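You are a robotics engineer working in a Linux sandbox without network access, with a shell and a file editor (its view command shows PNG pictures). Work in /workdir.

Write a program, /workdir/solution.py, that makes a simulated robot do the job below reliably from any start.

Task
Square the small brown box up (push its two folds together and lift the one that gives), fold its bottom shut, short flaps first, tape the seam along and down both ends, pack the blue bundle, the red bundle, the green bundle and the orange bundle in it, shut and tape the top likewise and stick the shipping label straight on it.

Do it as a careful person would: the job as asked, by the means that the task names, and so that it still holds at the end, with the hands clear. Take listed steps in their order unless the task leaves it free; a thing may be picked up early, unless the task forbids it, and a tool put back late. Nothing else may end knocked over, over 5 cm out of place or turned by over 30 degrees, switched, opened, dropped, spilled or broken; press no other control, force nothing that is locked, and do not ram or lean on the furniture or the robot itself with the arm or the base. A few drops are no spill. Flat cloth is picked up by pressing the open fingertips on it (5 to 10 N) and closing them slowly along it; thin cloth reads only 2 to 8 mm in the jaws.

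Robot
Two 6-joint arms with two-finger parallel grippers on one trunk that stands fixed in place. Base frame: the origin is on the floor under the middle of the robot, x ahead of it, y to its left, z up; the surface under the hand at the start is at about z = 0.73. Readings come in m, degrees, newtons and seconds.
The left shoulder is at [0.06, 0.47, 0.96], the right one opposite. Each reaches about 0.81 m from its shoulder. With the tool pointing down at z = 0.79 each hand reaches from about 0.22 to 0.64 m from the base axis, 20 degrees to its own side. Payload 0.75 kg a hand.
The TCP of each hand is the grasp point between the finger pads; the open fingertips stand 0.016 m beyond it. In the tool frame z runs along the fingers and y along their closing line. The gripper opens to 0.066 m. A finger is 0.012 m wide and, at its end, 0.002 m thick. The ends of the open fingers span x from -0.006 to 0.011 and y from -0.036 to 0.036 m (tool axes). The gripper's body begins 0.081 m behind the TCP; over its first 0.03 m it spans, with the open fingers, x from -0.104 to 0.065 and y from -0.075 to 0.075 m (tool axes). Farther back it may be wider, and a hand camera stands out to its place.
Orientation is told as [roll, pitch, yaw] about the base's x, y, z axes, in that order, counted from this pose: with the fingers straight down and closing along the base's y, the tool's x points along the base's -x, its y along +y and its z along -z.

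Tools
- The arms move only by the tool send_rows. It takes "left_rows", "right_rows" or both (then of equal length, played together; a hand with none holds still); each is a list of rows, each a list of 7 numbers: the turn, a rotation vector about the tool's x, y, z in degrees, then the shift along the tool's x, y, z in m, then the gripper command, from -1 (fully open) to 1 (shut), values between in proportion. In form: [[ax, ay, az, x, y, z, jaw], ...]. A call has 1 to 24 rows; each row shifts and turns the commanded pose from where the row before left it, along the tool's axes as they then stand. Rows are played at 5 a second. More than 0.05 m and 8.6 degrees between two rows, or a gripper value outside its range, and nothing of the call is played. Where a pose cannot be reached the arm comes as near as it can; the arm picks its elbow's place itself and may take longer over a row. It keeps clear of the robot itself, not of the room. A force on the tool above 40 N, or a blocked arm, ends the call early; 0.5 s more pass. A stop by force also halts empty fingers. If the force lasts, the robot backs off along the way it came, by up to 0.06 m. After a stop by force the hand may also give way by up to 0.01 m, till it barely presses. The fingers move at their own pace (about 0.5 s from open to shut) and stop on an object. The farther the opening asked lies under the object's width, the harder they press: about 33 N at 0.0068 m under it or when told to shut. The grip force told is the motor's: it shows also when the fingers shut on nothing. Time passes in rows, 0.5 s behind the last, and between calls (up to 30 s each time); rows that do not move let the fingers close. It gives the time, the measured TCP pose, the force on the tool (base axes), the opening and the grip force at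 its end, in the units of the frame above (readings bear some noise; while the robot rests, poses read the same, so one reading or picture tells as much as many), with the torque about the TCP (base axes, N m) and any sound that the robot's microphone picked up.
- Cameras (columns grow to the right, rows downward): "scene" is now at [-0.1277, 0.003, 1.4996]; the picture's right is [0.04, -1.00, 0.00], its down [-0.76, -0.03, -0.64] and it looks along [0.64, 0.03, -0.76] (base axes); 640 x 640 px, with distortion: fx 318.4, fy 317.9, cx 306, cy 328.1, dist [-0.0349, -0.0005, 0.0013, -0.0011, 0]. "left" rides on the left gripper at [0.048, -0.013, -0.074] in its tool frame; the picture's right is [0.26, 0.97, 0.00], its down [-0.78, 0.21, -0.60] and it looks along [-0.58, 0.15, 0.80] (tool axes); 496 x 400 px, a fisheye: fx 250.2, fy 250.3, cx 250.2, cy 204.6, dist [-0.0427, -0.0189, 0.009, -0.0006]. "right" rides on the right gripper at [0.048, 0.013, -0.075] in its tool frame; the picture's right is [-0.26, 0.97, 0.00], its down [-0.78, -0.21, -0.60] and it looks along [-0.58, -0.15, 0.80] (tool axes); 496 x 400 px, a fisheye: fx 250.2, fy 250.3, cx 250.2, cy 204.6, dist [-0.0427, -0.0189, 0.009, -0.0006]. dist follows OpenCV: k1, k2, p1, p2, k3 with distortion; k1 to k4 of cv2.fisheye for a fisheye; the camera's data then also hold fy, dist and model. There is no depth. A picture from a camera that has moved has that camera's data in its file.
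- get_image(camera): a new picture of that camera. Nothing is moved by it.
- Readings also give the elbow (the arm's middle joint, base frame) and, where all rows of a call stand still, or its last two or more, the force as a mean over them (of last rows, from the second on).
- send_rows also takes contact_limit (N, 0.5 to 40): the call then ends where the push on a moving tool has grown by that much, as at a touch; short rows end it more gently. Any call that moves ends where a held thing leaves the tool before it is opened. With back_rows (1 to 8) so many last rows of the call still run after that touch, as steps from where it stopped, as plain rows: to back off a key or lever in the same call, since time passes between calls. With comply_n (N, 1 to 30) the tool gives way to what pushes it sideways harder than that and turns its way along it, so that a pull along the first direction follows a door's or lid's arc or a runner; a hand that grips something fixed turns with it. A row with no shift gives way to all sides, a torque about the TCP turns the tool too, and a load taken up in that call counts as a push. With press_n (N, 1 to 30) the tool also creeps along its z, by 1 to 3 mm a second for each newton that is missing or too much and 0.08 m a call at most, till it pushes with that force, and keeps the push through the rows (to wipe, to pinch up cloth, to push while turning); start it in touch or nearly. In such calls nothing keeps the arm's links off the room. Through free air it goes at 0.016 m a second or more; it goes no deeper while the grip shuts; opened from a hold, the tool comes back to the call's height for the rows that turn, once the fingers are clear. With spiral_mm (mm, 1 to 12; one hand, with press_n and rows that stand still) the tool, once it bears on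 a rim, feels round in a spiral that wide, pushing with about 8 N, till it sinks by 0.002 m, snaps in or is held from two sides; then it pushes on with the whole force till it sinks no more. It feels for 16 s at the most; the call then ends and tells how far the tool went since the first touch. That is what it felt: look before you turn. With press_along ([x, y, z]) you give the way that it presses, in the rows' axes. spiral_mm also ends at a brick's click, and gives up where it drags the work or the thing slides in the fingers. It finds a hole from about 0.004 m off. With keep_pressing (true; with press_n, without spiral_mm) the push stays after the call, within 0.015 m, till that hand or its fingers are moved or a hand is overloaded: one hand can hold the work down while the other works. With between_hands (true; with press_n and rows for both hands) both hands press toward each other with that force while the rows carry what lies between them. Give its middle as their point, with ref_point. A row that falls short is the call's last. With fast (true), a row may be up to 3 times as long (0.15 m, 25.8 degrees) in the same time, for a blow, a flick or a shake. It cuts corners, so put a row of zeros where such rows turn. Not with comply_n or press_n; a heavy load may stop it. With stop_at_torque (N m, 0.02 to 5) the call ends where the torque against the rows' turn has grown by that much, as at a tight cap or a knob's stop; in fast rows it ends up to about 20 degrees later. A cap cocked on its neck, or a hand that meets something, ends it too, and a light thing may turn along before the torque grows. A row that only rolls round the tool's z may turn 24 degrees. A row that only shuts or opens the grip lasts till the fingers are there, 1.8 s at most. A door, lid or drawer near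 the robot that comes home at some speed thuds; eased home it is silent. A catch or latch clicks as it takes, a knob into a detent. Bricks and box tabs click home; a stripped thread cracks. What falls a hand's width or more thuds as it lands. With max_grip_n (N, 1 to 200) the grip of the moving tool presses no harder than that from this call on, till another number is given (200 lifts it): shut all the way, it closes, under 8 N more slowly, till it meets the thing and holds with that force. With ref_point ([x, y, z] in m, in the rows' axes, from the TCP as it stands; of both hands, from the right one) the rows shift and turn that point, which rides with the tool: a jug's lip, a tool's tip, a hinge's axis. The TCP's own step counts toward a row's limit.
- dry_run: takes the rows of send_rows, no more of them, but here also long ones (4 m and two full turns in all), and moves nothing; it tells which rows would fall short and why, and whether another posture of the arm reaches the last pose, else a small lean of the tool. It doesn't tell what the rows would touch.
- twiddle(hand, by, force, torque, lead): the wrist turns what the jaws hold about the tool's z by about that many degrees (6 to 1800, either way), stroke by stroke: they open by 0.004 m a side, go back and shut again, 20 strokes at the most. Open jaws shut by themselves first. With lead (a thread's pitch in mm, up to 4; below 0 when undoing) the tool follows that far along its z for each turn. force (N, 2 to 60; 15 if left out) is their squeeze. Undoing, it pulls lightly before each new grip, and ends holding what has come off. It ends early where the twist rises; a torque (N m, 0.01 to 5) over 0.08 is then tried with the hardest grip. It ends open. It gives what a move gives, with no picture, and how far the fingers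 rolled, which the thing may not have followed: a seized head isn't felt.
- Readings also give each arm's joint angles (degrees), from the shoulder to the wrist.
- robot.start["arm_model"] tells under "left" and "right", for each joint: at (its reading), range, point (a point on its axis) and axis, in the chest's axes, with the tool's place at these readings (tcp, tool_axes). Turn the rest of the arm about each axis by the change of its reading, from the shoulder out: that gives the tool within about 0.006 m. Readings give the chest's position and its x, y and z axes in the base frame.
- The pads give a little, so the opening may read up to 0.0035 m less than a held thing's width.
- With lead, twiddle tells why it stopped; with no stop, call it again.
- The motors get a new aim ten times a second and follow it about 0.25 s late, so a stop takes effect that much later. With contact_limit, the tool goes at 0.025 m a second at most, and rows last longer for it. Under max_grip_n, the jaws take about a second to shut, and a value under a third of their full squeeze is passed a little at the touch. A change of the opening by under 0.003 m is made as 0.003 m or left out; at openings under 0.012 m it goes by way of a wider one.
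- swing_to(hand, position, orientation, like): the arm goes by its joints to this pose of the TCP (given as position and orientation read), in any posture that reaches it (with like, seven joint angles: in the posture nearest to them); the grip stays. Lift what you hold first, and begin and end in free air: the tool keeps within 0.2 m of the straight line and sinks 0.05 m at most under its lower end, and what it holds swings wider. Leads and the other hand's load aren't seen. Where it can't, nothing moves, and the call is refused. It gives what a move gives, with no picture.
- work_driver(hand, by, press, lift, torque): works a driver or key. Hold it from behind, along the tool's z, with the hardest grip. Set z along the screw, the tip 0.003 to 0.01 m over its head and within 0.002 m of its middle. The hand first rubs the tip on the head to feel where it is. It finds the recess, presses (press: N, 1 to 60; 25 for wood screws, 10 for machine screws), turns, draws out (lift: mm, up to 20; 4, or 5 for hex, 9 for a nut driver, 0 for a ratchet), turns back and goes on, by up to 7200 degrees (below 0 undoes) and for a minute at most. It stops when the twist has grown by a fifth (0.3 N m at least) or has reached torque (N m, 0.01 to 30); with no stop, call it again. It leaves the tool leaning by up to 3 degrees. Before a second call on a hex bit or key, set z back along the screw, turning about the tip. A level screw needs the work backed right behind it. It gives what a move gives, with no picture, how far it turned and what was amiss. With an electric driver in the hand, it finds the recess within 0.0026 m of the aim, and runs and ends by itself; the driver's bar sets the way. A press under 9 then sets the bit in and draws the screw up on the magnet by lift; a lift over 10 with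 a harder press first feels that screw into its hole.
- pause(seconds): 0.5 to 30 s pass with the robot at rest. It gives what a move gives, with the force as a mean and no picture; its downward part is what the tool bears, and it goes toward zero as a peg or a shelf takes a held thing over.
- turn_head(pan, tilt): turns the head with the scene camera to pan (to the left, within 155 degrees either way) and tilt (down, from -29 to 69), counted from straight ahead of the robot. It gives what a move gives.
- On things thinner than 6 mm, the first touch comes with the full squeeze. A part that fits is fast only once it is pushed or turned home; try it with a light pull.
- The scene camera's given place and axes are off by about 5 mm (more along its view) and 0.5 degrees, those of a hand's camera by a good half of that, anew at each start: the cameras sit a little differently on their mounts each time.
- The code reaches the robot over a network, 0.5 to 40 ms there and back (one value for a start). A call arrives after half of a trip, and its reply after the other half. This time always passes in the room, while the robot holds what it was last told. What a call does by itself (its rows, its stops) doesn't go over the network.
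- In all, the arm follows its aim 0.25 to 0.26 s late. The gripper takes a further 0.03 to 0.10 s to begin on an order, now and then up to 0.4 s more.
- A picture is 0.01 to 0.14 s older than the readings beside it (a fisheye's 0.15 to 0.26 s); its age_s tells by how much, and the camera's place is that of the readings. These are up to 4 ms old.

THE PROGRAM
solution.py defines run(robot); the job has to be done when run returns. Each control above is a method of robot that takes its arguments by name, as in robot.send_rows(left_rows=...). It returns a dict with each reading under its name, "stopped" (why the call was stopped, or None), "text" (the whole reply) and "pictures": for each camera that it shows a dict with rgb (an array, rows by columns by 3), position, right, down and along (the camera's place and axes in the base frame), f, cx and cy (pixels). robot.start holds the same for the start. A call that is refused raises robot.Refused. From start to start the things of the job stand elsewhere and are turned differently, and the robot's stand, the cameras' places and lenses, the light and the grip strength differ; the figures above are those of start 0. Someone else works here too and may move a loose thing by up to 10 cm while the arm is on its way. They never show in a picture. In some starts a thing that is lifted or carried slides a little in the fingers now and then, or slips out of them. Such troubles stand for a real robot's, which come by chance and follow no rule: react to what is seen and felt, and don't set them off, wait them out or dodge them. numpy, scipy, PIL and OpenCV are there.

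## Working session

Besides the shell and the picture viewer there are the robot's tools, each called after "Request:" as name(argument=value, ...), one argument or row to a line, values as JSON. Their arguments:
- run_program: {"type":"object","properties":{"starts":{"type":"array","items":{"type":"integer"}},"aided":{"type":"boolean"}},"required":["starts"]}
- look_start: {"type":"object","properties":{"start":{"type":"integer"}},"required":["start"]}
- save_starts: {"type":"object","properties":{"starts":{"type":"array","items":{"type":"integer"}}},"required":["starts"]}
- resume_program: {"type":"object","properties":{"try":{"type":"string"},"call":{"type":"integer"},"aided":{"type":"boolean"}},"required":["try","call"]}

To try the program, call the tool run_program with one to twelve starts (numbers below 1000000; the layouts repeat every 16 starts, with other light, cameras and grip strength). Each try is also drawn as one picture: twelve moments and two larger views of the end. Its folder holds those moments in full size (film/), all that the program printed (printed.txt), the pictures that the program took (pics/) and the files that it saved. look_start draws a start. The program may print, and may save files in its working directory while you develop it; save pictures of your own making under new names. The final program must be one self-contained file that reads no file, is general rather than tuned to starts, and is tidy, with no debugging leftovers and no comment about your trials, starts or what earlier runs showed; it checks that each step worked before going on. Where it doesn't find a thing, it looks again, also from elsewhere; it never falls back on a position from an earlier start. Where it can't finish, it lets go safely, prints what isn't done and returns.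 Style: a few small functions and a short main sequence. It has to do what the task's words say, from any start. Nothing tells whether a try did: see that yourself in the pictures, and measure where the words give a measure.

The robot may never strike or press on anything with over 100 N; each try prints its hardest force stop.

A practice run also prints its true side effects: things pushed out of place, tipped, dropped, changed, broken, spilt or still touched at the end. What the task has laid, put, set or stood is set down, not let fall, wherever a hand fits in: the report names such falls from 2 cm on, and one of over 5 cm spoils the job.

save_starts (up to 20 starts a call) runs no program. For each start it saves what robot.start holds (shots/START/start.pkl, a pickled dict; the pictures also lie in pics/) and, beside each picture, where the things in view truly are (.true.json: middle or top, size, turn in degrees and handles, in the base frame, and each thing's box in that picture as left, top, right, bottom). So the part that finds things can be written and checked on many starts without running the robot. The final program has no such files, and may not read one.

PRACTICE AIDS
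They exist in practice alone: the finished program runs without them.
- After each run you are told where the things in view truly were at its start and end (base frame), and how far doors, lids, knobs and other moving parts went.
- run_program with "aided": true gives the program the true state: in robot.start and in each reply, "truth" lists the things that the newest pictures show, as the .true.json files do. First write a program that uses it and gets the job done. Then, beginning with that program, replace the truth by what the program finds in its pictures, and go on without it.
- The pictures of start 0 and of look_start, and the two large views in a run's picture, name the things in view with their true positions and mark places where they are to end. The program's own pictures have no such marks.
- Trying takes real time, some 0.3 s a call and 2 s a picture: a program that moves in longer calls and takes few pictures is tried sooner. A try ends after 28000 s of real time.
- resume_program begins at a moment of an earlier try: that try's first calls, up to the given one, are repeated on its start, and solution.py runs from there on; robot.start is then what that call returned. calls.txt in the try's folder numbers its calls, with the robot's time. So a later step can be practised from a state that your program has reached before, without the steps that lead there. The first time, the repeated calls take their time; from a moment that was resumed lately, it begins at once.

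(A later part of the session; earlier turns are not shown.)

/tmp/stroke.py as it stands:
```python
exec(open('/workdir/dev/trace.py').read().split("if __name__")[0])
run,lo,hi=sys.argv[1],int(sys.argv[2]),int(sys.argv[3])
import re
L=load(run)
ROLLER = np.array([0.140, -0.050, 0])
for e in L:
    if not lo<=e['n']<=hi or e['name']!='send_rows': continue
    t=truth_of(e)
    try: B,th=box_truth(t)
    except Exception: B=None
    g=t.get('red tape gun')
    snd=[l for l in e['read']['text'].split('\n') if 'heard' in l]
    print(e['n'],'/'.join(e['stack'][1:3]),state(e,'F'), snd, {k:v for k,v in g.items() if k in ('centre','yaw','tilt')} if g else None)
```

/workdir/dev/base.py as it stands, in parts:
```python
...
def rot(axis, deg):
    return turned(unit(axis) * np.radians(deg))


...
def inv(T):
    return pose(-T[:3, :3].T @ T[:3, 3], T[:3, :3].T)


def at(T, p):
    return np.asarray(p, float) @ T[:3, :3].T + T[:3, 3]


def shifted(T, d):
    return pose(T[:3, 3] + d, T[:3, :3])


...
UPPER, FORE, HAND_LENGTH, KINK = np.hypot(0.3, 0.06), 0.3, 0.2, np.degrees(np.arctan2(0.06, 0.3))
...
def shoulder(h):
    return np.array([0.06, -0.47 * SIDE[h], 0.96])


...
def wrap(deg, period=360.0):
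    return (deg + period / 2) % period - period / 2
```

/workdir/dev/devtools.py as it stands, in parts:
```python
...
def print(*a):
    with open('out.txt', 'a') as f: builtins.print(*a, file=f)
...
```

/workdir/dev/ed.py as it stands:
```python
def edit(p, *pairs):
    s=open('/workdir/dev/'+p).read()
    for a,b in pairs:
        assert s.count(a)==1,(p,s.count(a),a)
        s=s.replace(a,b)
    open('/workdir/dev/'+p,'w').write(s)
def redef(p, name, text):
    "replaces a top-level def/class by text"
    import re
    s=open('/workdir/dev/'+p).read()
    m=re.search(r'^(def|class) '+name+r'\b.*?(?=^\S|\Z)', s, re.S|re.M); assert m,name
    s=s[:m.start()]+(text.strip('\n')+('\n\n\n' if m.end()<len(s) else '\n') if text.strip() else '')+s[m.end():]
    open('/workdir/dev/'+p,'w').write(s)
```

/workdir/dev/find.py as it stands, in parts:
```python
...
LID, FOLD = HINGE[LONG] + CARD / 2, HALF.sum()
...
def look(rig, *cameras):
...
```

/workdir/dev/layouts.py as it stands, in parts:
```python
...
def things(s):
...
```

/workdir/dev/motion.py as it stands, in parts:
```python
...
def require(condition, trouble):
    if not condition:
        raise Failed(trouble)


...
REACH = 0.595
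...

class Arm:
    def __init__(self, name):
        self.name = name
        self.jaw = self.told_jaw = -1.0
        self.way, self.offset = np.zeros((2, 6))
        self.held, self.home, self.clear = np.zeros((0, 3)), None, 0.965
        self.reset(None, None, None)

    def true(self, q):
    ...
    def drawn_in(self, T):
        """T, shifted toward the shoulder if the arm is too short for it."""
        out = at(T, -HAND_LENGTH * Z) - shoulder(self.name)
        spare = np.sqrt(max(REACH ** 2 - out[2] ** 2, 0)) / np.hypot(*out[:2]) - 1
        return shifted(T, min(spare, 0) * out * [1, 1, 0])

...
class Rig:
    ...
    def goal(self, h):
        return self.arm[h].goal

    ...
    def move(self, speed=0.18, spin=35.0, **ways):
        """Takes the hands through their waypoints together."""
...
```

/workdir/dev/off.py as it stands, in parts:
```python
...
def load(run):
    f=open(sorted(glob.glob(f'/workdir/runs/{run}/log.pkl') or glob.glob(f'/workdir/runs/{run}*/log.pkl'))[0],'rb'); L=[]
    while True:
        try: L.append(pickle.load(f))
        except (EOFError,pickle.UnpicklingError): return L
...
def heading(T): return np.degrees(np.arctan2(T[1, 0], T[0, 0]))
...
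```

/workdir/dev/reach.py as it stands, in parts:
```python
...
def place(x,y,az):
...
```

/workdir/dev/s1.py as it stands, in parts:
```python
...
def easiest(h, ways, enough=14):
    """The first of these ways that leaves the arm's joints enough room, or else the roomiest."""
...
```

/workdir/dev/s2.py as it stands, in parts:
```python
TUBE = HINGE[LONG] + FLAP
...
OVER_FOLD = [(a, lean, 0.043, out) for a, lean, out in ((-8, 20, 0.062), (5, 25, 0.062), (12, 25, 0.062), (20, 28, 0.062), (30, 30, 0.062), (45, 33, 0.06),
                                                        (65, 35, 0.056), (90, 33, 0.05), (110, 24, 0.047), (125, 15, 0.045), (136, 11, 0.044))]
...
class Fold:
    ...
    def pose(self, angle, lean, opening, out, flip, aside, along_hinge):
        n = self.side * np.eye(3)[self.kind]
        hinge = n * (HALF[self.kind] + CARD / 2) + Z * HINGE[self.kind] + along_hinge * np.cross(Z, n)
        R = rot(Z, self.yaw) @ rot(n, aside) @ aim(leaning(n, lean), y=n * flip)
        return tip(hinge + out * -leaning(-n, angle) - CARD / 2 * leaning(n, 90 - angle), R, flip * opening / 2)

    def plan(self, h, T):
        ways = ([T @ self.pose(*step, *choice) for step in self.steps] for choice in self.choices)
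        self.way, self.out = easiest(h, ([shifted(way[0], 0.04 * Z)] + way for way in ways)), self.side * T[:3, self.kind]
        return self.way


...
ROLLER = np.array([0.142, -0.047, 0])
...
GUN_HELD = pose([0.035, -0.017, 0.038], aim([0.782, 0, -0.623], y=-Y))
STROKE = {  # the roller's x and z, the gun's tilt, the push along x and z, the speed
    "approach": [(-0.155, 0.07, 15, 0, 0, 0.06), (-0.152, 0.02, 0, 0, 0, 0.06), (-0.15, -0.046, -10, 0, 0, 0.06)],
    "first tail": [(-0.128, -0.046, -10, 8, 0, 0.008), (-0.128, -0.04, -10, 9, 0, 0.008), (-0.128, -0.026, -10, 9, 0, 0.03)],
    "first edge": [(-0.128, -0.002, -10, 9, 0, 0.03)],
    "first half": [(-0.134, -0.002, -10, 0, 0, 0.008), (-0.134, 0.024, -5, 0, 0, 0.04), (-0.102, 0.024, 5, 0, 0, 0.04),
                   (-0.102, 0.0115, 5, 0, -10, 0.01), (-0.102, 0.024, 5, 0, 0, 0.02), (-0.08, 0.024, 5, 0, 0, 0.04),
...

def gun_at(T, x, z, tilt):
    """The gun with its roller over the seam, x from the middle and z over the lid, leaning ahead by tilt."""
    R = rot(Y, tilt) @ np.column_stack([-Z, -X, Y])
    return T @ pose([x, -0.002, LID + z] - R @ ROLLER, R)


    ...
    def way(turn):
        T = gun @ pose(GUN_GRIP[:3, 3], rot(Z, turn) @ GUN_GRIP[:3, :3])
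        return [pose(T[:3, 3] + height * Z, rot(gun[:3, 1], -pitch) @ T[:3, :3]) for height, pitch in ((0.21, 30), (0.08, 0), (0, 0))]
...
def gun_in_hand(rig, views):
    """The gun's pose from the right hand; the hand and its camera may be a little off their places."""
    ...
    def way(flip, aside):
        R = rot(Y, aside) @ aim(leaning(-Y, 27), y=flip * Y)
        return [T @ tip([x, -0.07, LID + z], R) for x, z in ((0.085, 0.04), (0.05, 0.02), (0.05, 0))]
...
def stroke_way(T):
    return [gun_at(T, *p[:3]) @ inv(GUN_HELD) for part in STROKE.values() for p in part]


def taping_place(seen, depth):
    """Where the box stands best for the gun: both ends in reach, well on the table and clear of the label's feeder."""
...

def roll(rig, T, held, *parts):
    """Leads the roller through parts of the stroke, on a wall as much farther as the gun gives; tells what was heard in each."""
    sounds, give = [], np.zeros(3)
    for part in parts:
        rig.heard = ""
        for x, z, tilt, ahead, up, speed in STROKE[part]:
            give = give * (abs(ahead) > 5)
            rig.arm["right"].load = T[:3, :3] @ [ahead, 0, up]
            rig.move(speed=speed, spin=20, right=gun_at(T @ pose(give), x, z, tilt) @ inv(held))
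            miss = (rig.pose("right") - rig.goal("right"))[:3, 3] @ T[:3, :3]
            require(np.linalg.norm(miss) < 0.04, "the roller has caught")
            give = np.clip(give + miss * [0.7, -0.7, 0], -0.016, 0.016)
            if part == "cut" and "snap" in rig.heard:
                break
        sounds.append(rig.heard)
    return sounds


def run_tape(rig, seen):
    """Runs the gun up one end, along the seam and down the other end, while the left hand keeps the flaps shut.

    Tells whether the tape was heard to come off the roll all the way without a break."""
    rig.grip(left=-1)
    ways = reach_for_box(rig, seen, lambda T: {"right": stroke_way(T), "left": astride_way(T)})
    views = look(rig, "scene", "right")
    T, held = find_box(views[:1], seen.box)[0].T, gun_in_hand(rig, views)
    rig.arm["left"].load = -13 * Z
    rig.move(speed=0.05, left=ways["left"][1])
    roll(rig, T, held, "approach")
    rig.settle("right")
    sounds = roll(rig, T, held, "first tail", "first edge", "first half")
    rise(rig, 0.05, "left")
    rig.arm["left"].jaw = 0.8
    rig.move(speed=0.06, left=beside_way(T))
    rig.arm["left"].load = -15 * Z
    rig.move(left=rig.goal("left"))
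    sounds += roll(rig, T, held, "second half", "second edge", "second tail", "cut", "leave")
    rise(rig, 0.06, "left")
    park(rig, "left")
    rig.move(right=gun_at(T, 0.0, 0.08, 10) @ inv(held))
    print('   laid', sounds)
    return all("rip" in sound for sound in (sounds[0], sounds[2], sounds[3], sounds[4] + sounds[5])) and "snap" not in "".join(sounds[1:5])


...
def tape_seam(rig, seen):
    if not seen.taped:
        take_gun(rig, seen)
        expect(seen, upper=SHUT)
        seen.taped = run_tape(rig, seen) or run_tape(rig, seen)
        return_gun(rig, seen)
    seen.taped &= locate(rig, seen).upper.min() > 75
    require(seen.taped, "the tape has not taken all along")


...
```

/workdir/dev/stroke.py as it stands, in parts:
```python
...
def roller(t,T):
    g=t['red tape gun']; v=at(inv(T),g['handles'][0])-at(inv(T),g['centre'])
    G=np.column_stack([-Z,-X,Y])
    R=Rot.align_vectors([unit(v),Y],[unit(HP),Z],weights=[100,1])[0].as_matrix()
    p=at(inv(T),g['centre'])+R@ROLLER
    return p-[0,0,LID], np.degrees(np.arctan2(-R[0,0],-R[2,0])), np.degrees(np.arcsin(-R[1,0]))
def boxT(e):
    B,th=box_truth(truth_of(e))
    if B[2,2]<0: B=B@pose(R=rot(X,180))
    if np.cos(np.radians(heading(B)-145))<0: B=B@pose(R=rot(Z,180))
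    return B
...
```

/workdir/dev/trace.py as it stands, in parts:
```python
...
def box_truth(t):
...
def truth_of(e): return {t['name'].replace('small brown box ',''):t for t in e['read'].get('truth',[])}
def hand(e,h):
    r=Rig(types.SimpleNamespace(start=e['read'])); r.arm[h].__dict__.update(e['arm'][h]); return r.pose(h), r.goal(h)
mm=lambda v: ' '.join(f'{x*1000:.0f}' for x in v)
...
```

```bash
cd /workdir; cat /tmp/r3.py; cat /tmp/b.py; cat runs/085_start51/out.txt | tail -20; cat dev/off.py; cat dev/trace.py; cat dev/ends.py; cat dev/sum.sh; cat dev/res.sh
```

```text
__name__='x'
exec(open('/workdir/dev/layouts.py').read().split("if __name__")[0])
exec(open('/workdir/dev/reach.py').read())
for s in range(16):
    l=things(s)['shipping label']; seen=SimpleNamespace(label=pose(l['centre'],rot(Z,l['yaw']+90)),table=(.29 if s in (10,12) else .24,.6))
    t=time.time(); B,T=taping_place(seen,TUBE),taping_place(seen,LID)
    ob,ot=place(*B[:2,3],heading(B)),place(*T[:2,3],heading(T))
    print(s,B[:2,3],round(heading(B)),{k:round(v) for k,v in ob.items() if k in 'up bs bl bg ba sl' and v<8},T[:2,3],round(heading(T)),{k:round(v) for k,v in ot.items() if k not in 'up bs bl bg ba sl' and v<8},round(time.time()-t,1))
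__name__='x'
exec(open('/workdir/dev/reach.py').read())
B=resting(.379,-.071,152,0,TUBE)
f=Fold(SHORT,-1,OVER_FOLD,[(1,-14,-.012)])
for ch in [(1,-14,-.012),(-1,14,.012)]:
    f.choices=[ch]; w=f.plan('right',B); a=Arm('right'); a.clear=1.046
    print(ch)
    for T in [a.aloft(w[0])]+w: print('  ',[q.round().astype(int).tolist() for q in postures('right',T)], round(np.linalg.norm(at(T,-.2*Z)-shoulder('right')),3))
   calibrated 0.78
   seek label 0.99
   seek tape gun 0.84
   bundles 59 {'blue': 0.067, 'red': 0.209, 'green': 0.113, 'orange': 0.232}
   locate 126 [(0.85, 2, [0, 0, 0, 0])]
   locate 147 [(0.88, 2, [0, 0, 0, 0])]
   locate 190 [(0.34, 2, [0, 0, 0, 0]), (0.73, 92, [0, 0, -3, 0])]
   locate 232 [(0.42, 91, [2, 2, -2, -1]), (0.88, 89, [0, -2, 0, -1]), (0.53, 93, [-3, 1, -3, 6])]
Trouble in shut_bottom: the right arm cannot follow its way 238
   locate 249 [(0.88, 89, [0, -3, 0, -1])]
Trouble in shut_bottom: the right arm cannot follow its way 255
   locate 266 [(0.89, 89, [0, -2, 0, -1])]
Trouble in shut_bottom: the right arm cannot follow its way 272
   locate 283 [(0.89, 89, [0, -2, 0, -1])]
Trouble in shut_bottom: the right arm cannot follow its way 289
   locate 300 [(0.89, 89, [0, -2, 0, -1])]
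Trouble in shut_bottom: the right arm cannot follow its way 306
Not done: fold its bottom shut; tape its bottom; lay it down; stand it on its bottom; pack the blue bundle; pack the red bundle; pack the green bundle; pack the orange bundle; turn it for the tape; fold its top shut; tape its top; stick the label on; lay the tape gun back
# offline helpers
for _p in ['base','motion','vision','find']: exec(open(f'/workdir/dev/{_p}.py').read())
import pickle, glob, time, types
from PIL import Image
np.set_printoptions(precision=4, suppress=True, linewidth=200)
def load(run):
    f=open(sorted(glob.glob(f'/workdir/runs/{run}/log.pkl') or glob.glob(f'/workdir/runs/{run}*/log.pkl'))[0],'rb'); L=[]
    while True:
        try: L.append(pickle.load(f))
        except (EOFError,pickle.UnpicklingError): return L
def sheet(ims,cols=3,out='/tmp/m.png',scale=1):
    ims=[Image.fromarray(np.ascontiguousarray(np.clip(i,0,255).astype(np.uint8))) for i in ims]
    ims=[i.resize((int(i.width*scale),int(i.height*scale)),Image.LANCZOS) for i in ims] if scale!=1 else ims
    w=max(i.width for i in ims);h=max(i.height for i in ims)
    W=Image.new('RGB',(w*min(cols,len(ims)),h*((len(ims)+cols-1)//cols)))
    for k,i in enumerate(ims): W.paste(i,((k%cols)*w,(k//cols)*h))
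    W.save(out)
def view_of(e,rig=None):
    "the View of a logged picture; with the calibration that the run had, or else the rig's"
    if rig is None:
        rig=Rig(types.SimpleNamespace(start={})); rig.mount=dict(e.get('mount',{}))
        for h in HANDS: rig.arm[h].__dict__.update(e['arm'][h])
    rig.read=dict(e['read']); rig.call=lambda name,**k: {'pictures':{e['camera']:e['pic']}}
    v=look(rig,e['camera'])[0]; v.rgb=e['pic']['rgb']; v.n=e['n']; v.rig=rig; v.truth={t['name']:t for t in e['read'].get('truth',[])}
    return v
def raw_views(run,upto=10**9):
    L=[e for e in load(run) if 'pic' in e and e['n']<=upto]; rig=Rig(types.SimpleNamespace(start={}))
    for h in HANDS: rig.arm[h].__dict__.update(L[0]['arm'][h])
    V=[view_of(e,rig) for e in L]; T={}
    for v in V: T.update(v.truth)
    return rig,V,T
def overlay(v,blocks,colour=None,up=1,reach=3,centre=None,size=(496,400),others=()):
    c=np.array(v.rgb.shape[1::-1])/2 if centre is None else v.pixels(np.array(centre)); M=np.array([[up,0,size[0]/2-up*c[0]],[0,up,size[1]/2-up*c[1]]],float)
    if v.fisheye: M=-M+[[0,0,size[0]],[0,0,size[1]]]
    im=cv2.warpAffine(v.rgb,M,size,flags=cv2.INTER_CUBIC); f=lambda p: tuple(np.round((M@[*p,1])*16).astype(int))
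    if blocks:
        i,l,s=outline(blocks,v.T[:3,3],step=0.005)
        if len(i):
            for p in v.pixels(spots(blocks,i,l)): cv2.circle(im,f(p),10,(0,255,0),-1,cv2.LINE_AA,4)
        if colour:
            for p in edges(v,v.T,colour,blocks,reach)[0][3]: cv2.circle(im,f(p),18,(0,0,255),-1,cv2.LINE_AA,4)
    cv2.putText(im,f"{v.n}{v.name[0]}",(3,16),0,0.6,(0,255,0),2)
    return im
def heading(T): return np.degrees(np.arctan2(T[1, 0], T[0, 0]))
def err(T,t,turn=0,period=360): return f"{np.round((T[:2,3]-t['centre'][:2])*1000).astype(int)}{wrap(heading(T)+turn-t['yaw'],period):+.0f}"
# trace.py RUN [from [to]] [-f step] : true state per call
exec(open('/workdir/dev/off.py').read())
import sys, argparse, warnings; warnings.simplefilter("ignore")
def box_truth(t):
    th=t['left wall']['now'] if 'left wall' in t else t['right wall']['now'] if 'right wall' in t else 180-t['back wall']['now']
    c,s=np.cos(np.radians(th)),np.sin(np.radians(th)); d=np.array([-c,s,0]); o=np.array([s,c,0])
    W={'front':np.array([0,-.08425,0]),'back':np.array([-.165*c,-.0825+.165*s+.00175,0]),'left':np.array([.11,-.0825,0])+.0825*d+.00175*o,'right':np.array([-.11,-.0825,0])+.0825*d-.00175*o}
    A=[];Q=[]
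    for k,v in t.items():
        w=k.split()
        if k=='small brown box': A.append(W['front']); Q.append(v['centre'])
        elif w[0] in W and w[-1]=='wall': A.append(W[w[0]]); Q.append(v['centre'])
        elif w[0] in W and w[-1]=='flap': A.append(W[w[0]]+Z*(1 if w[1]=='top' else -1)*(.061 if w[0] in ('front','back') else .057)); Q.append(v['pivot'])
    A,Q=np.array(A),np.array(Q); R=Rot.align_vectors(Q-Q.mean(0),A-A.mean(0))[0].as_matrix()
    return pose(Q.mean(0)+R@([-.0825*c,-.0825+.0825*s,0]-A.mean(0)),R),th
def truth_of(e): return {t['name'].replace('small brown box ',''):t for t in e['read'].get('truth',[])}
def hand(e,h):
    r=Rig(types.SimpleNamespace(start=e['read'])); r.arm[h].__dict__.update(e['arm'][h]); return r.pose(h), r.goal(h)
mm=lambda v: ' '.join(f'{x*1000:.0f}' for x in v)
def state(e,things=''):
    t=truth_of(e); out=''
    try:
        B,th=box_truth(t); up=abs(B[2,2])
        fl=sorted((k[0] if k[0]!='b' else 'b',round(v['now'])) for k,v in t.items() if 'flap' in k and (('top' in k)==(B[2,2]>0) if up>.7 else abs(v['now'])>3 and v['now']<80))
        out=f"box[{mm(B[:3,3])}] az{heading(B):.0f}"+(f" tilt{np.degrees(np.arccos(min(1,up))):.0f}" if .02<up<.9995 else '')+(f" roll{np.degrees(np.arcsin(B[2,0])):.0f}" if abs(B[2,0])>.02 else '')+f" th{th:.0f} "+' '.join(f'{k}{v}' for k,v in fl if v)
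    except Exception as x: B=None
    for h in HANDS:
        if h+'_rows' in e['args'] or e['args'].get('hand')==h:
            P,G=hand(e,h); out+=f" {h[0].upper()}[{mm(P[:3,3]-G[:3,3])}]"
            if 'F' in things: out+=f"F{np.round(e['read'][h+'_contact_force']).astype(int)}"
            if 'o' in things: out+=f"o{e['read'][h+'_opening']*1000:.0f}"
            if 'q' in things: out+=f"q{np.round(e['arm'][h]['q']).astype(int)}"
    for k,v in t.items():
        if ('b' in things and 'bundle' in k) or ('g' in things and 'gun' in k) or ('l' in things and k=='shipping label'):
            out+=f" {k.split()[0][:2]}[{mm(v['centre'])}]y{v['yaw']:.0f}"+(f"t{v['tilt']}" if v['tilt'] else '')
    return out
if __name__=='__main__':
    a=argparse.ArgumentParser(); a.add_argument('run'); a.add_argument('lo',type=int,nargs='?',default=0); a.add_argument('hi',type=int,nargs='?',default=10**6)
    a.add_argument('-f',default=None); a.add_argument('-t',default=''); a.add_argument('-s',action='store_true'); a.add_argument('-d',type=int,default=2); a=a.parse_args()
    for d in sorted(glob.glob(f'/workdir/runs/{a.run}')) or sorted(glob.glob(f'/workdir/runs/{a.run}_*')):
        L=load(d.split('/')[-1]); print('==',d.split('/')[-1],len(L),'calls',L[-1]['read']['time_s'],'s')
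        for i,e in enumerate(L):
            if not a.lo<=e['n']<=a.hi or (a.f and not any(f in e['stack'] for f in a.f.split(','))): continue
            if a.s:
                if i+1<len(L) and L[i+1]['stack'][:a.d]==e['stack'][:a.d]: continue
                if len(e['stack'])>=a.d and e['stack'][a.d-1] in ('call','look','grip','park','rise','move','settle','swing','survey','seek','enter','travel') and i+1<len(L): continue
            elif e['name']!='send_rows' or 'travel' in e['stack'] or 'grip' in e['stack'] and 'o' not in a.t: continue
            print(e['n'],'/'.join(s for s in e['stack'][:max(a.d,3) if not a.s else a.d] if s not in ('call','play','move')),state(e,a.t))
exec(open('/workdir/dev/off.py').read())
import sys
ims=[]
for r in sys.argv[2:]:
  L=[e for e in load(r) if 'pic' in e]
  k=[i for i,e in enumerate(L) if 'inspect' in e['stack']]
  for i in k+([k[-1]+1] if k[-1]+1<len(L) else []):
    e=L[i]; ims.append(overlay(view_of(e),[],**(dict(up=3.4,centre=(.38,-.08,float(sys.argv[1]))) if e['camera']=='scene' else {})))
sheet(ims,3 if len(ims)<7 else 4,scale=.8 if len(ims)<7 else .65)
#!/bin/bash
# sum.sh RUN : the notable lines of each start
cd /workdir; for d in runs/$1_start*; do echo "== ${d#runs/}"; grep -E "laid|Trouble|STOP|EXC|REFUSED|NOTE|thud|Not done|All done|on lid|inspect|calibr" $d/out.txt | sed 's/the commanded pose is now the measured one//; s/rip, rip/rip/g; s/\(rip\)\+/r/g' | cut -c1-${2:-150}; done
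#!/bin/bash
# res.sh RUN CALL JOBINDEX [python lines before] : builds a resume program
cd /workdir; printf '@guarded\ndef run(robot):\n    rig, seen = resume(robot, "%s", %s)\n    %s\n    work(rig, seen, JOB[%s:])\n' "$1" "$2" "${4:-pass}" "$3" > dev/t2.py; dev/build.sh base motion vision find s1 s2 main devtools t2
```

```bash
cd /workdir
grep -E "^gun|laid" runs/085_start61/out.txt; cat dev/reach.py; cat > /tmp/s3.py <<'E'
__name__='x'
exec(open('/workdir/dev/stroke.py').read().split("if __name__=='__main__':\n  for d")[0])
for g in sys.argv[1:]:
  for d in sorted(glob.glob('/workdir/runs/'+g)):
    L=load(d.split('/')[-1]); S=[]; prev=-99
    for e in L:
        if e['name']=='send_rows' and 'roll' in e['stack']:
            if e['n']-prev>20: S.append([])
            prev=e['n']; B=boxT(e); P,G=hand(e,'right'); S[-1].append(((P[:3,3]-G[:3,3])@B[:3,:3]*1000, roller(truth_of(e),B)))
    for s in S:
        f=lambda i: f"{s[i][0][0]:3.0f},{s[i][0][1]:2.0f},l{s[i][1][2]:2.0f}" if i<len(s) else '-'
        print(d[-7:],*[f(i) for i in (4,5,6,7)],' | ',*[f(i) for i in (20,21,22,23)])
E
python3 /tmp/s3.py '085_*'
```

```text
gun 306 [ 0.5 -2.3  1.3 -0.6 -0.6 -0.1  0.  -4.8  0.4  0.1] 0.62
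   laid ['riprip', 'rip', 'ripriprip, rip', 'riprip', 'rip', '', 'snap', '']
gun 768 [ 0.6 -2.   1.6 -0.5 -0.3 -0.1 -0.1 -5.6  0.8  0. ] 0.51
   laid ['riprip', 'rip', 'ripriprip, rip', 'riprip', '', '', 'snap', '']
gun 822 [ 0.2 -2.4  1.5 -0.8  0.   0.5  3.6 -5.   2.6 -6.8] 0.53
   laid ['rip', 'rip', 'riprip, rip', 'riprip, rip', 'rip', '', 'rip', 'rip, rip']
exec(open('/workdir/dev/off.py').read()); exec(open('/workdir/dev/s1.py').read()); exec(open('/workdir/dev/s2.py').read())
H=GUN_HELD
def rm(h,way,clear=None,held=None):
    a=Arm(h)
    if held is not None: a.held=held
    if clear: a.clear=clear; way=[a.aloft(way[0])]+way
    return branch(h,way)[0]
def both(ways,clear): return min(rm(h,w,clear) for h,w in ways.items())
def place(x,y,az):
    B,T=resting(x,y,az,0,TUBE),resting(x,y,az,0,LID); out={}; gun=at(inv(GUN_GRIP),rim(GUN))
    L=Box(lying(.41,-.15)).T; f,s=stand_up_ways(L,B)
    out['up']=both({h:easiest(h,([L@pinch(h,52)@pose(-.06*Z)]+[b@pinch(h,52) for b in f]+[b@pinch(h,l) for b in s] for l in (-10,0,12,24))) for h in HANDS},.965)
    out['bs']=both({h:Fold(SHORT,-SIDE[h],OVER_FOLD,[(1,-14,-.012),(-1,14,.012)]).plan(h,B) for h in HANDS},1.046)
    out['bl']=both({'left':Fold(LONG,-1,LONG_FOLD,asides()).plan('left',B),'right':Fold(LONG,1,LONG_FOLD,asides()).plan('right',B)},1.046)
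    out['bg']=rm('right',stroke_way(B),1.015,gun); out['ba']=min(rm('left',astride_way(B),1.015),rm('left',astride_way(B)[:1]+beside_way(B)))
    out['sl']=both(squeeze_ways(lifted_way(B,resting(.4,-.01,90,0,TUBE),.004),sliding_hooks),.965)
    out['sh']=both(open_box_ways(resting(.36,.03,90,0,LID),T),.965)
    out['ts']=both({'left':Fold(SHORT,1,SHORT_FOLD,[(1,0,-.04)]).plan('left',T),'right':SPANNER.plan('right',T)},.965)
    out['tl']=both({'left':Fold(LONG,-1,LONG_FOLD,[(1,-15,.07)]).plan('left',T),'right':Fold(LONG,1,LONG_FOLD,asides(.05)).plan('right',T)},.965)
    out['tg']=rm('right',stroke_way(T),.965,gun); out['ta']=min(rm('left',astride_way(T),.965),rm('left',astride_way(T)[:1]+beside_way(T)))
    out['lb']=min(max(rm('right',laying_way(T,f),.965) for f in (1,-1)),rm('left',dab_way(T@LABEL_PLACE,.03,aim(leaning(X,25),x=X)),.965))
    return out
if __name__=='__main__':
    for az in (135,145,155):
        for x in (.34,.37,.40):
            row=[]
            for y in (-.11,-.08,-.05,-.02,.01):
                o=place(x,y,az); row.append(f"{y}:"+(','.join(f'{k}{v:.0f}' if v>-90 else k+'X' for k,v in o.items() if v<4) or 'ok'))
            print(az,x,' | '.join(row),flush=True)
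start33  11,-6,l-0   5,-4,l-1   6,-4,l 0  -0, 0,l-0  |   -9, 0,l-2  -8,-1,l-1  -6,-0,l-1  -8,-0,l-1
start33  12,-4,l 0   6,-2,l-0   7,-2,l-0  -0, 3,l-1  |   -8,-1,l-2  -8,-1,l-1  -6,-1,l-2  -5, 1,l-1
start36  10,-6,l 1   7,-4,l 0   7,-4,l 0  -1, 0,l 0  |  -10,-3,l-2 -12,-5,l-1  -7,-4,l-3  -8,-4,l-3
start36  10,-5,l 0   6,-3,l 0   7,-3,l-0  -1, 1,l-1  |  -11,-3,l-4 -11,-5,l-2  -8,-3,l-4 -10,-2,l-5
start38  11,-6,l 0   6,-3,l-0   8,-3,l 0   1,-0,l-0  |  -10,-1,l-2  -9,-2,l-2  -7, 0,l-3  -7,-0,l-3
start38  12,-6,l 1   6,-4,l 1   9,-5,l 0   1, 0,l-0  |  -10,-1,l-3 -12,-1,l-2  -6, 0,l-2  -5, 1,l-2
start47   8,-5,l 2   6,-4,l 2   3,-3,l 2   1, 0,l 3  |   -9,-1,l-0  -6,-2,l 0  -5, 0,l-1  -7,-0,l-0
start47   9,-4,l 1   7,-3,l 2   5,-3,l 2  -2, 1,l 2  |   -9,-1,l-3  -7,-0,l-2  -7, 1,l 0  -7,-0,l-0
start58  11,-5,l 1   5,-3,l-0   5,-3,l-0   1,-0,l 0  |  -10,-3,l-1  -9,-4,l-1  -7,-2,l-3  -6,-2,l-4
start58  12,-6,l 1   7,-3,l-0   7,-4,l-0   1,-0,l 0  |  -10,-3,l-2 -12,-3,l-2  -6,-2,l-2  -7,-1,l-2
start59  11,-6,l 1   7,-4,l 1   8,-5,l 1  -0, 0,l 1  |   -9,-1,l-2 -11,-3,l-3  -6,-1,l-3  -7,-1,l-3
start59  12,-6,l 1   7,-4,l 1   9,-4,l 0   2,-0,l 0  |  -12,-4,l-2 -12,-4,l-2  -7,-3,l-1  -7,-1,l-2
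start61  11,-7,l 1   7,-4,l 0   9,-5,l 0   0, 1,l-1  |  -10,-3,l-3 -10,-4,l-2  -7,-2,l-4 -10,-3,l-5
start61  11,-6,l 1   6,-4,l 1   8,-5,l 0  -1, 0,l-1  |  -10,-4,l-5 -12,-4,l-5 -10,-3,l-8 -14,-3,l-9
start61  19,-7,l 0  21,-6,l 0  21,-8,l 0   1,-0,l-0  |  -24,-8,l-4 -31,-11,l-5 -30,-11,l-4 -30,-10,l-3
```

```bash
cd /workdir; cat dev/ed.py; cat > /tmp/e.py <<'E'
exec(open('/workdir/dev/ed.py').read())
s=open('/workdir/dev/s2.py').read()
a=s.index('STROKE = {'); b=s.index('def gun_at')
s=s[:a]+'''STROKE = {  # the roller's x, y and z from the middle of the lid, the gun's tilt, the push along x and z, the speed
    "approach": [(-0.155, -0.002, 0.07, 15, 0, 0, 0.06), (-0.152, -0.002, 0.02, 0, 0, 0, 0.06), (-0.15, -0.001, -0.046, -10, 0, 0, 0.06)],
    "first tail": [(-0.128, 0.002, -0.046, -10, 8, 0, 0.008), (-0.128, 0.003, -0.04, -10, 9, 0, 0.008), (-0.128, 0.005, -0.026, -10, 9, 0, 0.03)],
    "first edge": [(-0.128, 0.007, -0.002, -10, 9, 0, 0.03)],
    "first half": [(-0.134, -0.001, -0.002, -10, 0, 0, 0.008), (-0.134, -0.002, 0.024, -5, 0, 0, 0.04), (-0.102, -0.002, 0.024, 5, 0, 0, 0.04),
                   (-0.102, -0.002, 0.0115, 5, 0, -10, 0.01), (-0.102, -0.002, 0.024, 5, 0, 0, 0.02), (-0.08, -0.002, 0.024, 5, 0, 0, 0.04),
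                   (-0.08, -0.002, 0.0115, 5, 0, -10, 0.01), (0, -0.003, 0.0115, 5, 1, -10, 0.04)],
    "second half": [(0.05, -0.003, 0.0115, 15, 1, -10, 0.04), (0.105, -0.004, 0.0115, 15, 1, -10, 0.04), (0.11, -0.004, 0.02, 20, 0, 0, 0.01)],
    "second edge": [(0.136, -0.004, 0.018, 56, 0, 0, 0.04), (0.134, -0.004, 0, 64, 0, 0, 0.04), (0.128, -0.004, 0, 66, -8, 0, 0.005)],
    "second tail": [(0.128, -0.004, -0.01, 66, -9, -1, 0.03), (0.128, -0.005, -0.026, 66, -9, -1, 0.03)],
    "cut": [(0.128, -0.005, -0.026, 58, -9, -1, 0.04), (0.132, -0.005, -0.026, 50, -9, -1, 0.04), (0.138, -0.005, -0.028, 42, -7, 0, 0.04)],
    "leave": [(0.15, -0.004, -0.028, 44, 0, 0, 0.02), (0.17, -0.002, -0.028, 40, 0, 0, 0.04), (0.17, -0.002, 0.06, 25, 0, 0, 0.06)]}


'''+s[b:]
open('/workdir/dev/s2.py','w').write(s)
redef('s2','gun_at','''def gun_at(T, x, y, z, tilt):
    """The gun with its roller at this place over the lid, leaning ahead by tilt."""
    R = rot(Y, tilt) @ np.column_stack([-Z, -X, Y])
    return T @ pose([x, y, LID + z] - R @ ROLLER, R)
''')
redef('s2','roll','''def roll(rig, T, held, *parts):
    """Leads the roller through parts of the stroke, on a wall as much farther as the gun gives; tells what was heard in each."""
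    sounds, give = {}, 0
    for part in parts:
        rig.heard = ""
        for x, y, z, tilt, ahead, up, speed in STROKE[part]:
            give *= abs(ahead) > 5
            rig.arm["right"].load = T[:3, :3] @ [ahead, 0, up]
            rig.move(speed=speed, spin=20, right=gun_at(T, x + give, y, z, tilt) @ inv(held))
            miss = (rig.pose("right") - rig.goal("right"))[:3, 3]
            require(np.linalg.norm(miss) < 0.026, "the roller has left its way")
            give = np.clip(give + 0.7 * miss @ T[:3, 0], -0.016, 0.016)
            if part == "cut" and "snap" in rig.heard:
                break
        sounds[part] = rig.heard
    return sounds
''')
edit('s2',('gun_at(T, *p[:3]) @ inv(GUN_HELD)','gun_at(T, *p[:4]) @ inv(GUN_HELD)'),
('''    sounds += roll(rig, T, held, "second half", "second edge", "second tail", "cut", "leave")
''','''    sounds |= roll(rig, T, held, "second half")
    held = gun_in_hand(rig, look(rig, "scene", "right"))
    sounds |= roll(rig, T, held, "second edge", "second tail", "cut", "leave")
'''),
('gun_at(T, 0.0, 0.08, 10)','gun_at(T, 0, 0, 0.08, 10)'),
('''    print('   laid', sounds)
    return all("rip" in sound for sound in (sounds[0], sounds[2], sounds[3], sounds[4] + sounds[5])) and "snap" not in "".join(sounds[1:5])
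''','''    print('   laid', list(sounds.values()))
    return (all("rip" in sounds[part] for part in ("first tail", "first half", "second half", "second tail"))
            and not any("snap" in sounds[part] for part in ("first edge", "first half", "second half", "second edge")))
'''),
('seen.taped = run_tape(rig, seen) or run_tape(rig, seen)','seen.taped = run_tape(rig, seen)'),
('''    def plan(self, h, T):
        ways = ([T @ self.pose(*step, *choice) for step in self.steps] for choice in self.choices)
        self.way, self.out = easiest(h, ([shifted(way[0], 0.04 * Z)] + way for way in ways)), self.side * T[:3, self.kind]
''','''    def plan(self, h, T):
        ways = ([T @ self.pose(*step, *choice) for step in self.steps] for choice in self.choices)
        self.way = easiest(h, ([drawn_in(h, shifted(way[0], 0.04 * Z))] + way for way in ways))
        self.out = self.side * T[:3, self.kind]
'''))
E
cat dev/ed.py >/dev/null; python3 --version; grep -n "drawn_in" dev/*.py | cut -c1-170; grep -h "laid" runs/08[2-5]_*/out.txt | sed 's/rip, rip/rip/g; s/\(rip\)\+/r/g' | sort | uniq -c
```

```text
def edit(p, *pairs):
    s=open('/workdir/dev/'+p).read()
    for a,b in pairs:
        assert s.count(a)==1,(p,s.count(a),a)
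        s=s.replace(a,b)
    open('/workdir/dev/'+p,'w').write(s)
def redef(p, name, text):
    "replaces a top-level def/class by text"
    import re
    s=open('/workdir/dev/'+p).read()
    m=re.search(r'^(def|class) '+name+r'\b.*?(?=^\S|\Z)', s, re.S|re.M); assert m,name
    s=s[:m.start()]+(text.strip('\n')+('\n\n\n' if m.end()<len(s) else '\n') if text.strip() else '')+s[m.end():]
    open('/workdir/dev/'+p,'w').write(s)
Python 3.13.15
dev/motion.py:84:    def drawn_in(self, T):
dev/motion.py:92:        return self.drawn_in(shifted(T, max(0, self.clear - self.lowest(T)) * Z))
dev/s1.py:38:    rig.move(speed=0.08, **{h: rig.arm[h].drawn_in(shifted(rig.goal(h), height * Z)) for h in hands})
dev/s1.py:171:    rig.move(speed=0.06, **{h: rig.arm[h].drawn_in(back if clear_of_trunk(back) else shifted(rig.goal(h), 0.04 * Z))})
dev/s1.py:209:    rig.move(speed=0.08, left=[way[0], rig.arm["left"].drawn_in(blend(*way, 0.5)), way[1]])
      1    laid ['r', '', 'r', 'r', '', '', 'snap', '']
      1    laid ['r', '', 'r', 'r', 'r', '', 'snap', '']
      1    laid ['r', '', 'r', 'r', 'r', 'r', 'snap', '']
      1    laid ['r', '', 'r', 'snap, r', '', '', 'snap', '']
      1    laid ['r', '', 'rsnap', 'rsnap', '', '', '', '']
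      1    laid ['r', 'r', 'r', 'r', '', '', 'snap', '']
      1    laid ['r', 'r', 'r', 'r', '', 'r', 'snap', '']
      1    laid ['r', 'r', 'r', 'r', 'r', '', 'r', 'r']
     11    laid ['r', 'r', 'r', 'r', 'r', '', 'snap', '']
     20    laid ['r', 'r', 'r', 'r', 'r', 'r', 'snap', '']
      2    laid ['r', 'r', 'r', 'r', 'r', 'r', 'snap, r, snap, r', 'snap']
      1    laid ['r', 'r', 'rsnap', '', '', '', '', '']
```

```bash
cd /workdir; sed -i "s/redef('s2'/redef('s2.py'/; s/edit('s2'/edit('s2.py'/" /tmp/e.py; cat >> /tmp/e.py <<'E'
edit('motion.py',('''    def drawn_in(self, T):
        """T, shifted toward the shoulder if the arm is too short for it."""
        out = at(T, -HAND_LENGTH * Z) - shoulder(self.name)
        spare = np.sqrt(max(REACH ** 2 - out[2] ** 2, 0)) / np.hypot(*out[:2]) - 1
        return shifted(T, min(spare, 0) * out * [1, 1, 0])

''',''),('self.drawn_in(shifted','drawn_in(self.name, shifted'),
('''class Arm:''','''def drawn_in(h, T):
    """T, shifted toward the shoulder if the arm is too short for it."""
    out = at(T, -HAND_LENGTH * Z) - shoulder(h)
    spare = np.sqrt(max(REACH ** 2 - out[2] ** 2, 0)) / np.hypot(*out[:2]) - 1
    return shifted(T, min(spare, 0) * out * [1, 1, 0])


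class Arm:'''))
edit('s1.py',('rig.arm[h].drawn_in(shifted','drawn_in(h, shifted'),('rig.arm[h].drawn_in(back','drawn_in(h, back'),('rig.arm["left"].drawn_in(blend','drawn_in("left", blend'))
E
python3 /tmp/e.py; python3 /tmp/b.py; python3 /tmp/r3.py; python3 dev/trace.py 085_start51 225 232 -s
```

```text
(1, -14, -0.012)
   [[35, 38, 33, 15, 129, 163], [35, 38, 33, -165, -129, -17]] 0.595
   [[35, 40, 33, 15, 127, 163], [35, 40, 33, -165, -127, -17]] 0.595
   [] 0.647
   [] 0.646
   [] 0.642
   [] 0.64
   [] 0.636
   [] 0.629
   [] 0.621
   [] 0.613
   [[39, 60, 19, 20, 122, 167], [39, 60, 19, -160, -122, -13]] 0.605
   [[41, 54, 32, 10, 113, 164], [41, 54, 32, -170, -113, -16]] 0.596
   [[42, 52, 35, 6, 109, 163], [42, 52, 35, -174, -109, -17]] 0.593
(-1, 14, 0.012)
   [[32, 38, 33, 25, 106, -25], [32, 38, 33, -155, -106, 155]] 0.595
   [[32, 40, 33, 25, 104, -26], [32, 40, 33, -155, -104, 154]] 0.595
   [[32, 41, 39, 24, 97, -29], [32, 41, 39, -156, -97, 151]] 0.588
   [[32, 42, 38, 29, 100, -29], [32, 42, 38, -151, -100, 151]] 0.589
   [[32, 41, 41, 29, 98, -29], [32, 41, 41, -151, -98, 151]] 0.585
   [[32, 41, 42, 31, 99, -29], [32, 41, 42, -149, -99, 151]] 0.585
   [[32, 41, 44, 33, 98, -29], [32, 41, 44, -147, -98, 151]] 0.581
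   [[33, 40, 47, 35, 97, -31], [33, 40, 47, -145, -97, 149]] 0.576
   [[33, 40, 52, 37, 94, -33], [33, 40, 52, -143, -94, 147]] 0.568
   [[33, 40, 57, 35, 89, -35], [33, 40, 57, -145, -89, 145]] 0.559
   [[36, 36, 64, 28, 80, -34], [36, 36, 64, -152, -80, 146]] 0.543
   [[38, 33, 69, 20, 72, -31], [38, 33, 69, -160, -72, 149]] 0.531
   [[39, 33, 71, 17, 69, -29], [39, 33, 71, -163, -69, 151]] 0.526
0 [ 0.38 -0.09] 145 {} [ 0.39 -0.07] 145 {} 1.5
1 [ 0.38 -0.09] 145 {} [ 0.39 -0.07] 145 {} 1.4
2 [ 0.38 -0.09] 145 {} [ 0.39 -0.07] 145 {} 1.4
3 [ 0.39 -0.07] 148 {} [ 0.38 -0.06] 148 {} 1.4
4 [ 0.38 -0.09] 145 {} [ 0.39 -0.07] 145 {} 1.4
5 [ 0.38 -0.07] 148 {} [ 0.38 -0.05] 148 {} 1.4
6 [ 0.38 -0.09] 145 {} [ 0.38 -0.07] 145 {} 1.4
7 [ 0.38 -0.09] 145 {} [ 0.39 -0.07] 145 {} 1.4
8 [ 0.38 -0.09] 145 {} [ 0.39 -0.07] 145 {} 1.4
9 [ 0.38 -0.09] 145 {} [ 0.39 -0.07] 145 {} 1.4
10 [ 0.4  -0.08] 145 {} [ 0.4  -0.08] 142 {} 1.4
11 [ 0.38 -0.08] 148 {} [ 0.37 -0.03] 151 {} 1.4
12 [ 0.4  -0.08] 145 {} [ 0.4  -0.08] 142 {} 1.4
13 [ 0.38 -0.09] 145 {} [ 0.39 -0.07] 145 {} 1.4
14 [ 0.38 -0.09] 145 {} [ 0.39 -0.07] 145 {} 1.4
15 [ 0.38 -0.09] 145 {} [ 0.39 -0.07] 145 {} 1.4
== 085_start51 311 calls 352.3 s
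232 stand_for_tape/stand_up box[379 -71 874] az152 th89 r-1
```

```bash
cd /workdir; cat > /tmp/r4.py <<'E'
__name__='x'
exec(open('/workdir/dev/layouts.py').read().split("if __name__")[0])
exec(open('/workdir/dev/reach.py').read())
import collections
rng=np.random.default_rng(0)
for s in (0,3,5,10,11):
    l=things(s)['shipping label']; seen=SimpleNamespace(label=pose(l['centre'],rot(Z,l['yaw']+90)),table=(.29 if s in (10,12) else .24,.6))
    B,T=taping_place(seen,TUBE),taping_place(seen,LID)
    for P,keys in ((B,'bs bl bg ba sl'),(T,'ts tl tg ta lb')):
        bad=[]
        for a in range(0,360,60):
          for da in (-4.5,4.5):
            d=.013*np.array([np.cos(np.radians(a)),np.sin(np.radians(a))])
            o=place(*(P[:2,3]+d),heading(P)+da)
            f=[k for k in keys.split() if o[k]<0]
            if f: bad.append((a,da,f))
        print(s,P[:2,3],round(heading(P)),bad,flush=True)
E
time python3 /tmp/r4.py
cat > /tmp/p.py <<'E'
__name__='x'
exec(open('/workdir/dev/trace.py').read().split("if __name__")[0]); exec(open('/workdir/dev/s1.py').read()); exec(open('/workdir/dev/s2.py').read())
for d in sorted(glob.glob('/workdir/runs/08[45]_*')):
    L=load(d.split('/')[-1]); out=d[-7:]
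    for i,e in enumerate(L[:-1]):
        if e['stack'][0]=='stand_for_tape' and (L[i+1]['stack'][0]!='stand_for_tape' or ('tip_up' in e['stack'] and 'tip_up' not in L[i+1]['stack'])):
            s=SimpleNamespace(**pickle.loads(e['seen'])); B,th=box_truth(truth_of(e)); P=taping_place(s,TUBE if B[2,3]>.85 else LID)
            out+=f" | {e['stack'][2]} [{mm(B[:2,3]-P[:2,3])}] {wrap(heading(B)-heading(P),180):.1f}"
    print(out)
E
python3 /tmp/p.py
```

```text
0 [ 0.38 -0.09] 145 [(60, -4.5, ['bg']), (120, -4.5, ['bg'])]
0 [ 0.39 -0.07] 145 [(60, -4.5, ['tg']), (120, -4.5, ['tg'])]
3 [ 0.39 -0.07] 148 [(0, 4.5, ['bs', 'bg']), (60, -4.5, ['bg']), (60, 4.5, ['bs', 'bg']), (120, -4.5, ['bg'])]
3 [ 0.38 -0.06] 148 []
5 [ 0.38 -0.07] 148 [(60, -4.5, ['bg']), (120, -4.5, ['bg'])]
5 [ 0.38 -0.05] 148 [(60, -4.5, ['tg']), (120, -4.5, ['tg'])]
10 [ 0.4  -0.08] 145 [(0, -4.5, ['bg']), (0, 4.5, ['bs', 'bg']), (60, -4.5, ['bg']), (60, 4.5, ['bs', 'bg']), (120, -4.5, ['bg']), (180, -4.5, ['bg'])]
10 [ 0.4  -0.08] 142 [(0, -4.5, ['tg']), (60, -4.5, ['tg']), (120, -4.5, ['tg']), (180, -4.5, ['tg'])]
11 [ 0.38 -0.08] 148 []
11 [ 0.37 -0.03] 151 [(60, -4.5, ['tg']), (60, 4.5, ['ts']), (120, -4.5, ['tg'])]
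start32 | tip_up [8 -3] 4.1 | shift_open_box [-2 -9] 0.3
start35 | tip_up [-7 -3] 1.5 | shift_open_box [-1 -3] -1.8
start42 | tip_up [0 -20] -0.7
start43 | tip_up [-3 -2] 1.2
start45 | tip_up [-3 -9] 3.7 | shift_open_box [-11 -13] -1.7
start46 | tip_up [-5 -0] 5.2 | shift_open_box [-10 -5] -0.6
start33 | tip_up [0 -5] -0.9 | shift_open_box [4 2] -0.4
start36 | tip_up [1 -5] -0.2 | shift_open_box [2 -6] -1.1
start38 | tip_up [-5 -7] 0.6 | shift_open_box [-1 -1] -1.5
start47 | tip_up [6 -1] -1.0 | shift_open_box [5 -2] -0.1
start51 | tip_up [-1 -1] 0.9
start58 | tip_up [1 -9] -0.9 | shift_open_box [3 -3] -0.7
real	0m35.168s
user	0m35.336s
sys	0m0.028s
Traceback (most recent call last):
  File "/tmp/p.py", line 7, in <module>
    s=SimpleNamespace(**pickle.loads(e['seen'])); B,th=box_truth(truth_of(e)); P=taping_place(s,TUBE if B[2,3]>.85 else LID)
                                                       ~~~~~~~~~^^^^^^^^^^^^^
  File "<string>", line 5, in box_truth
KeyError: 'back wall'
```

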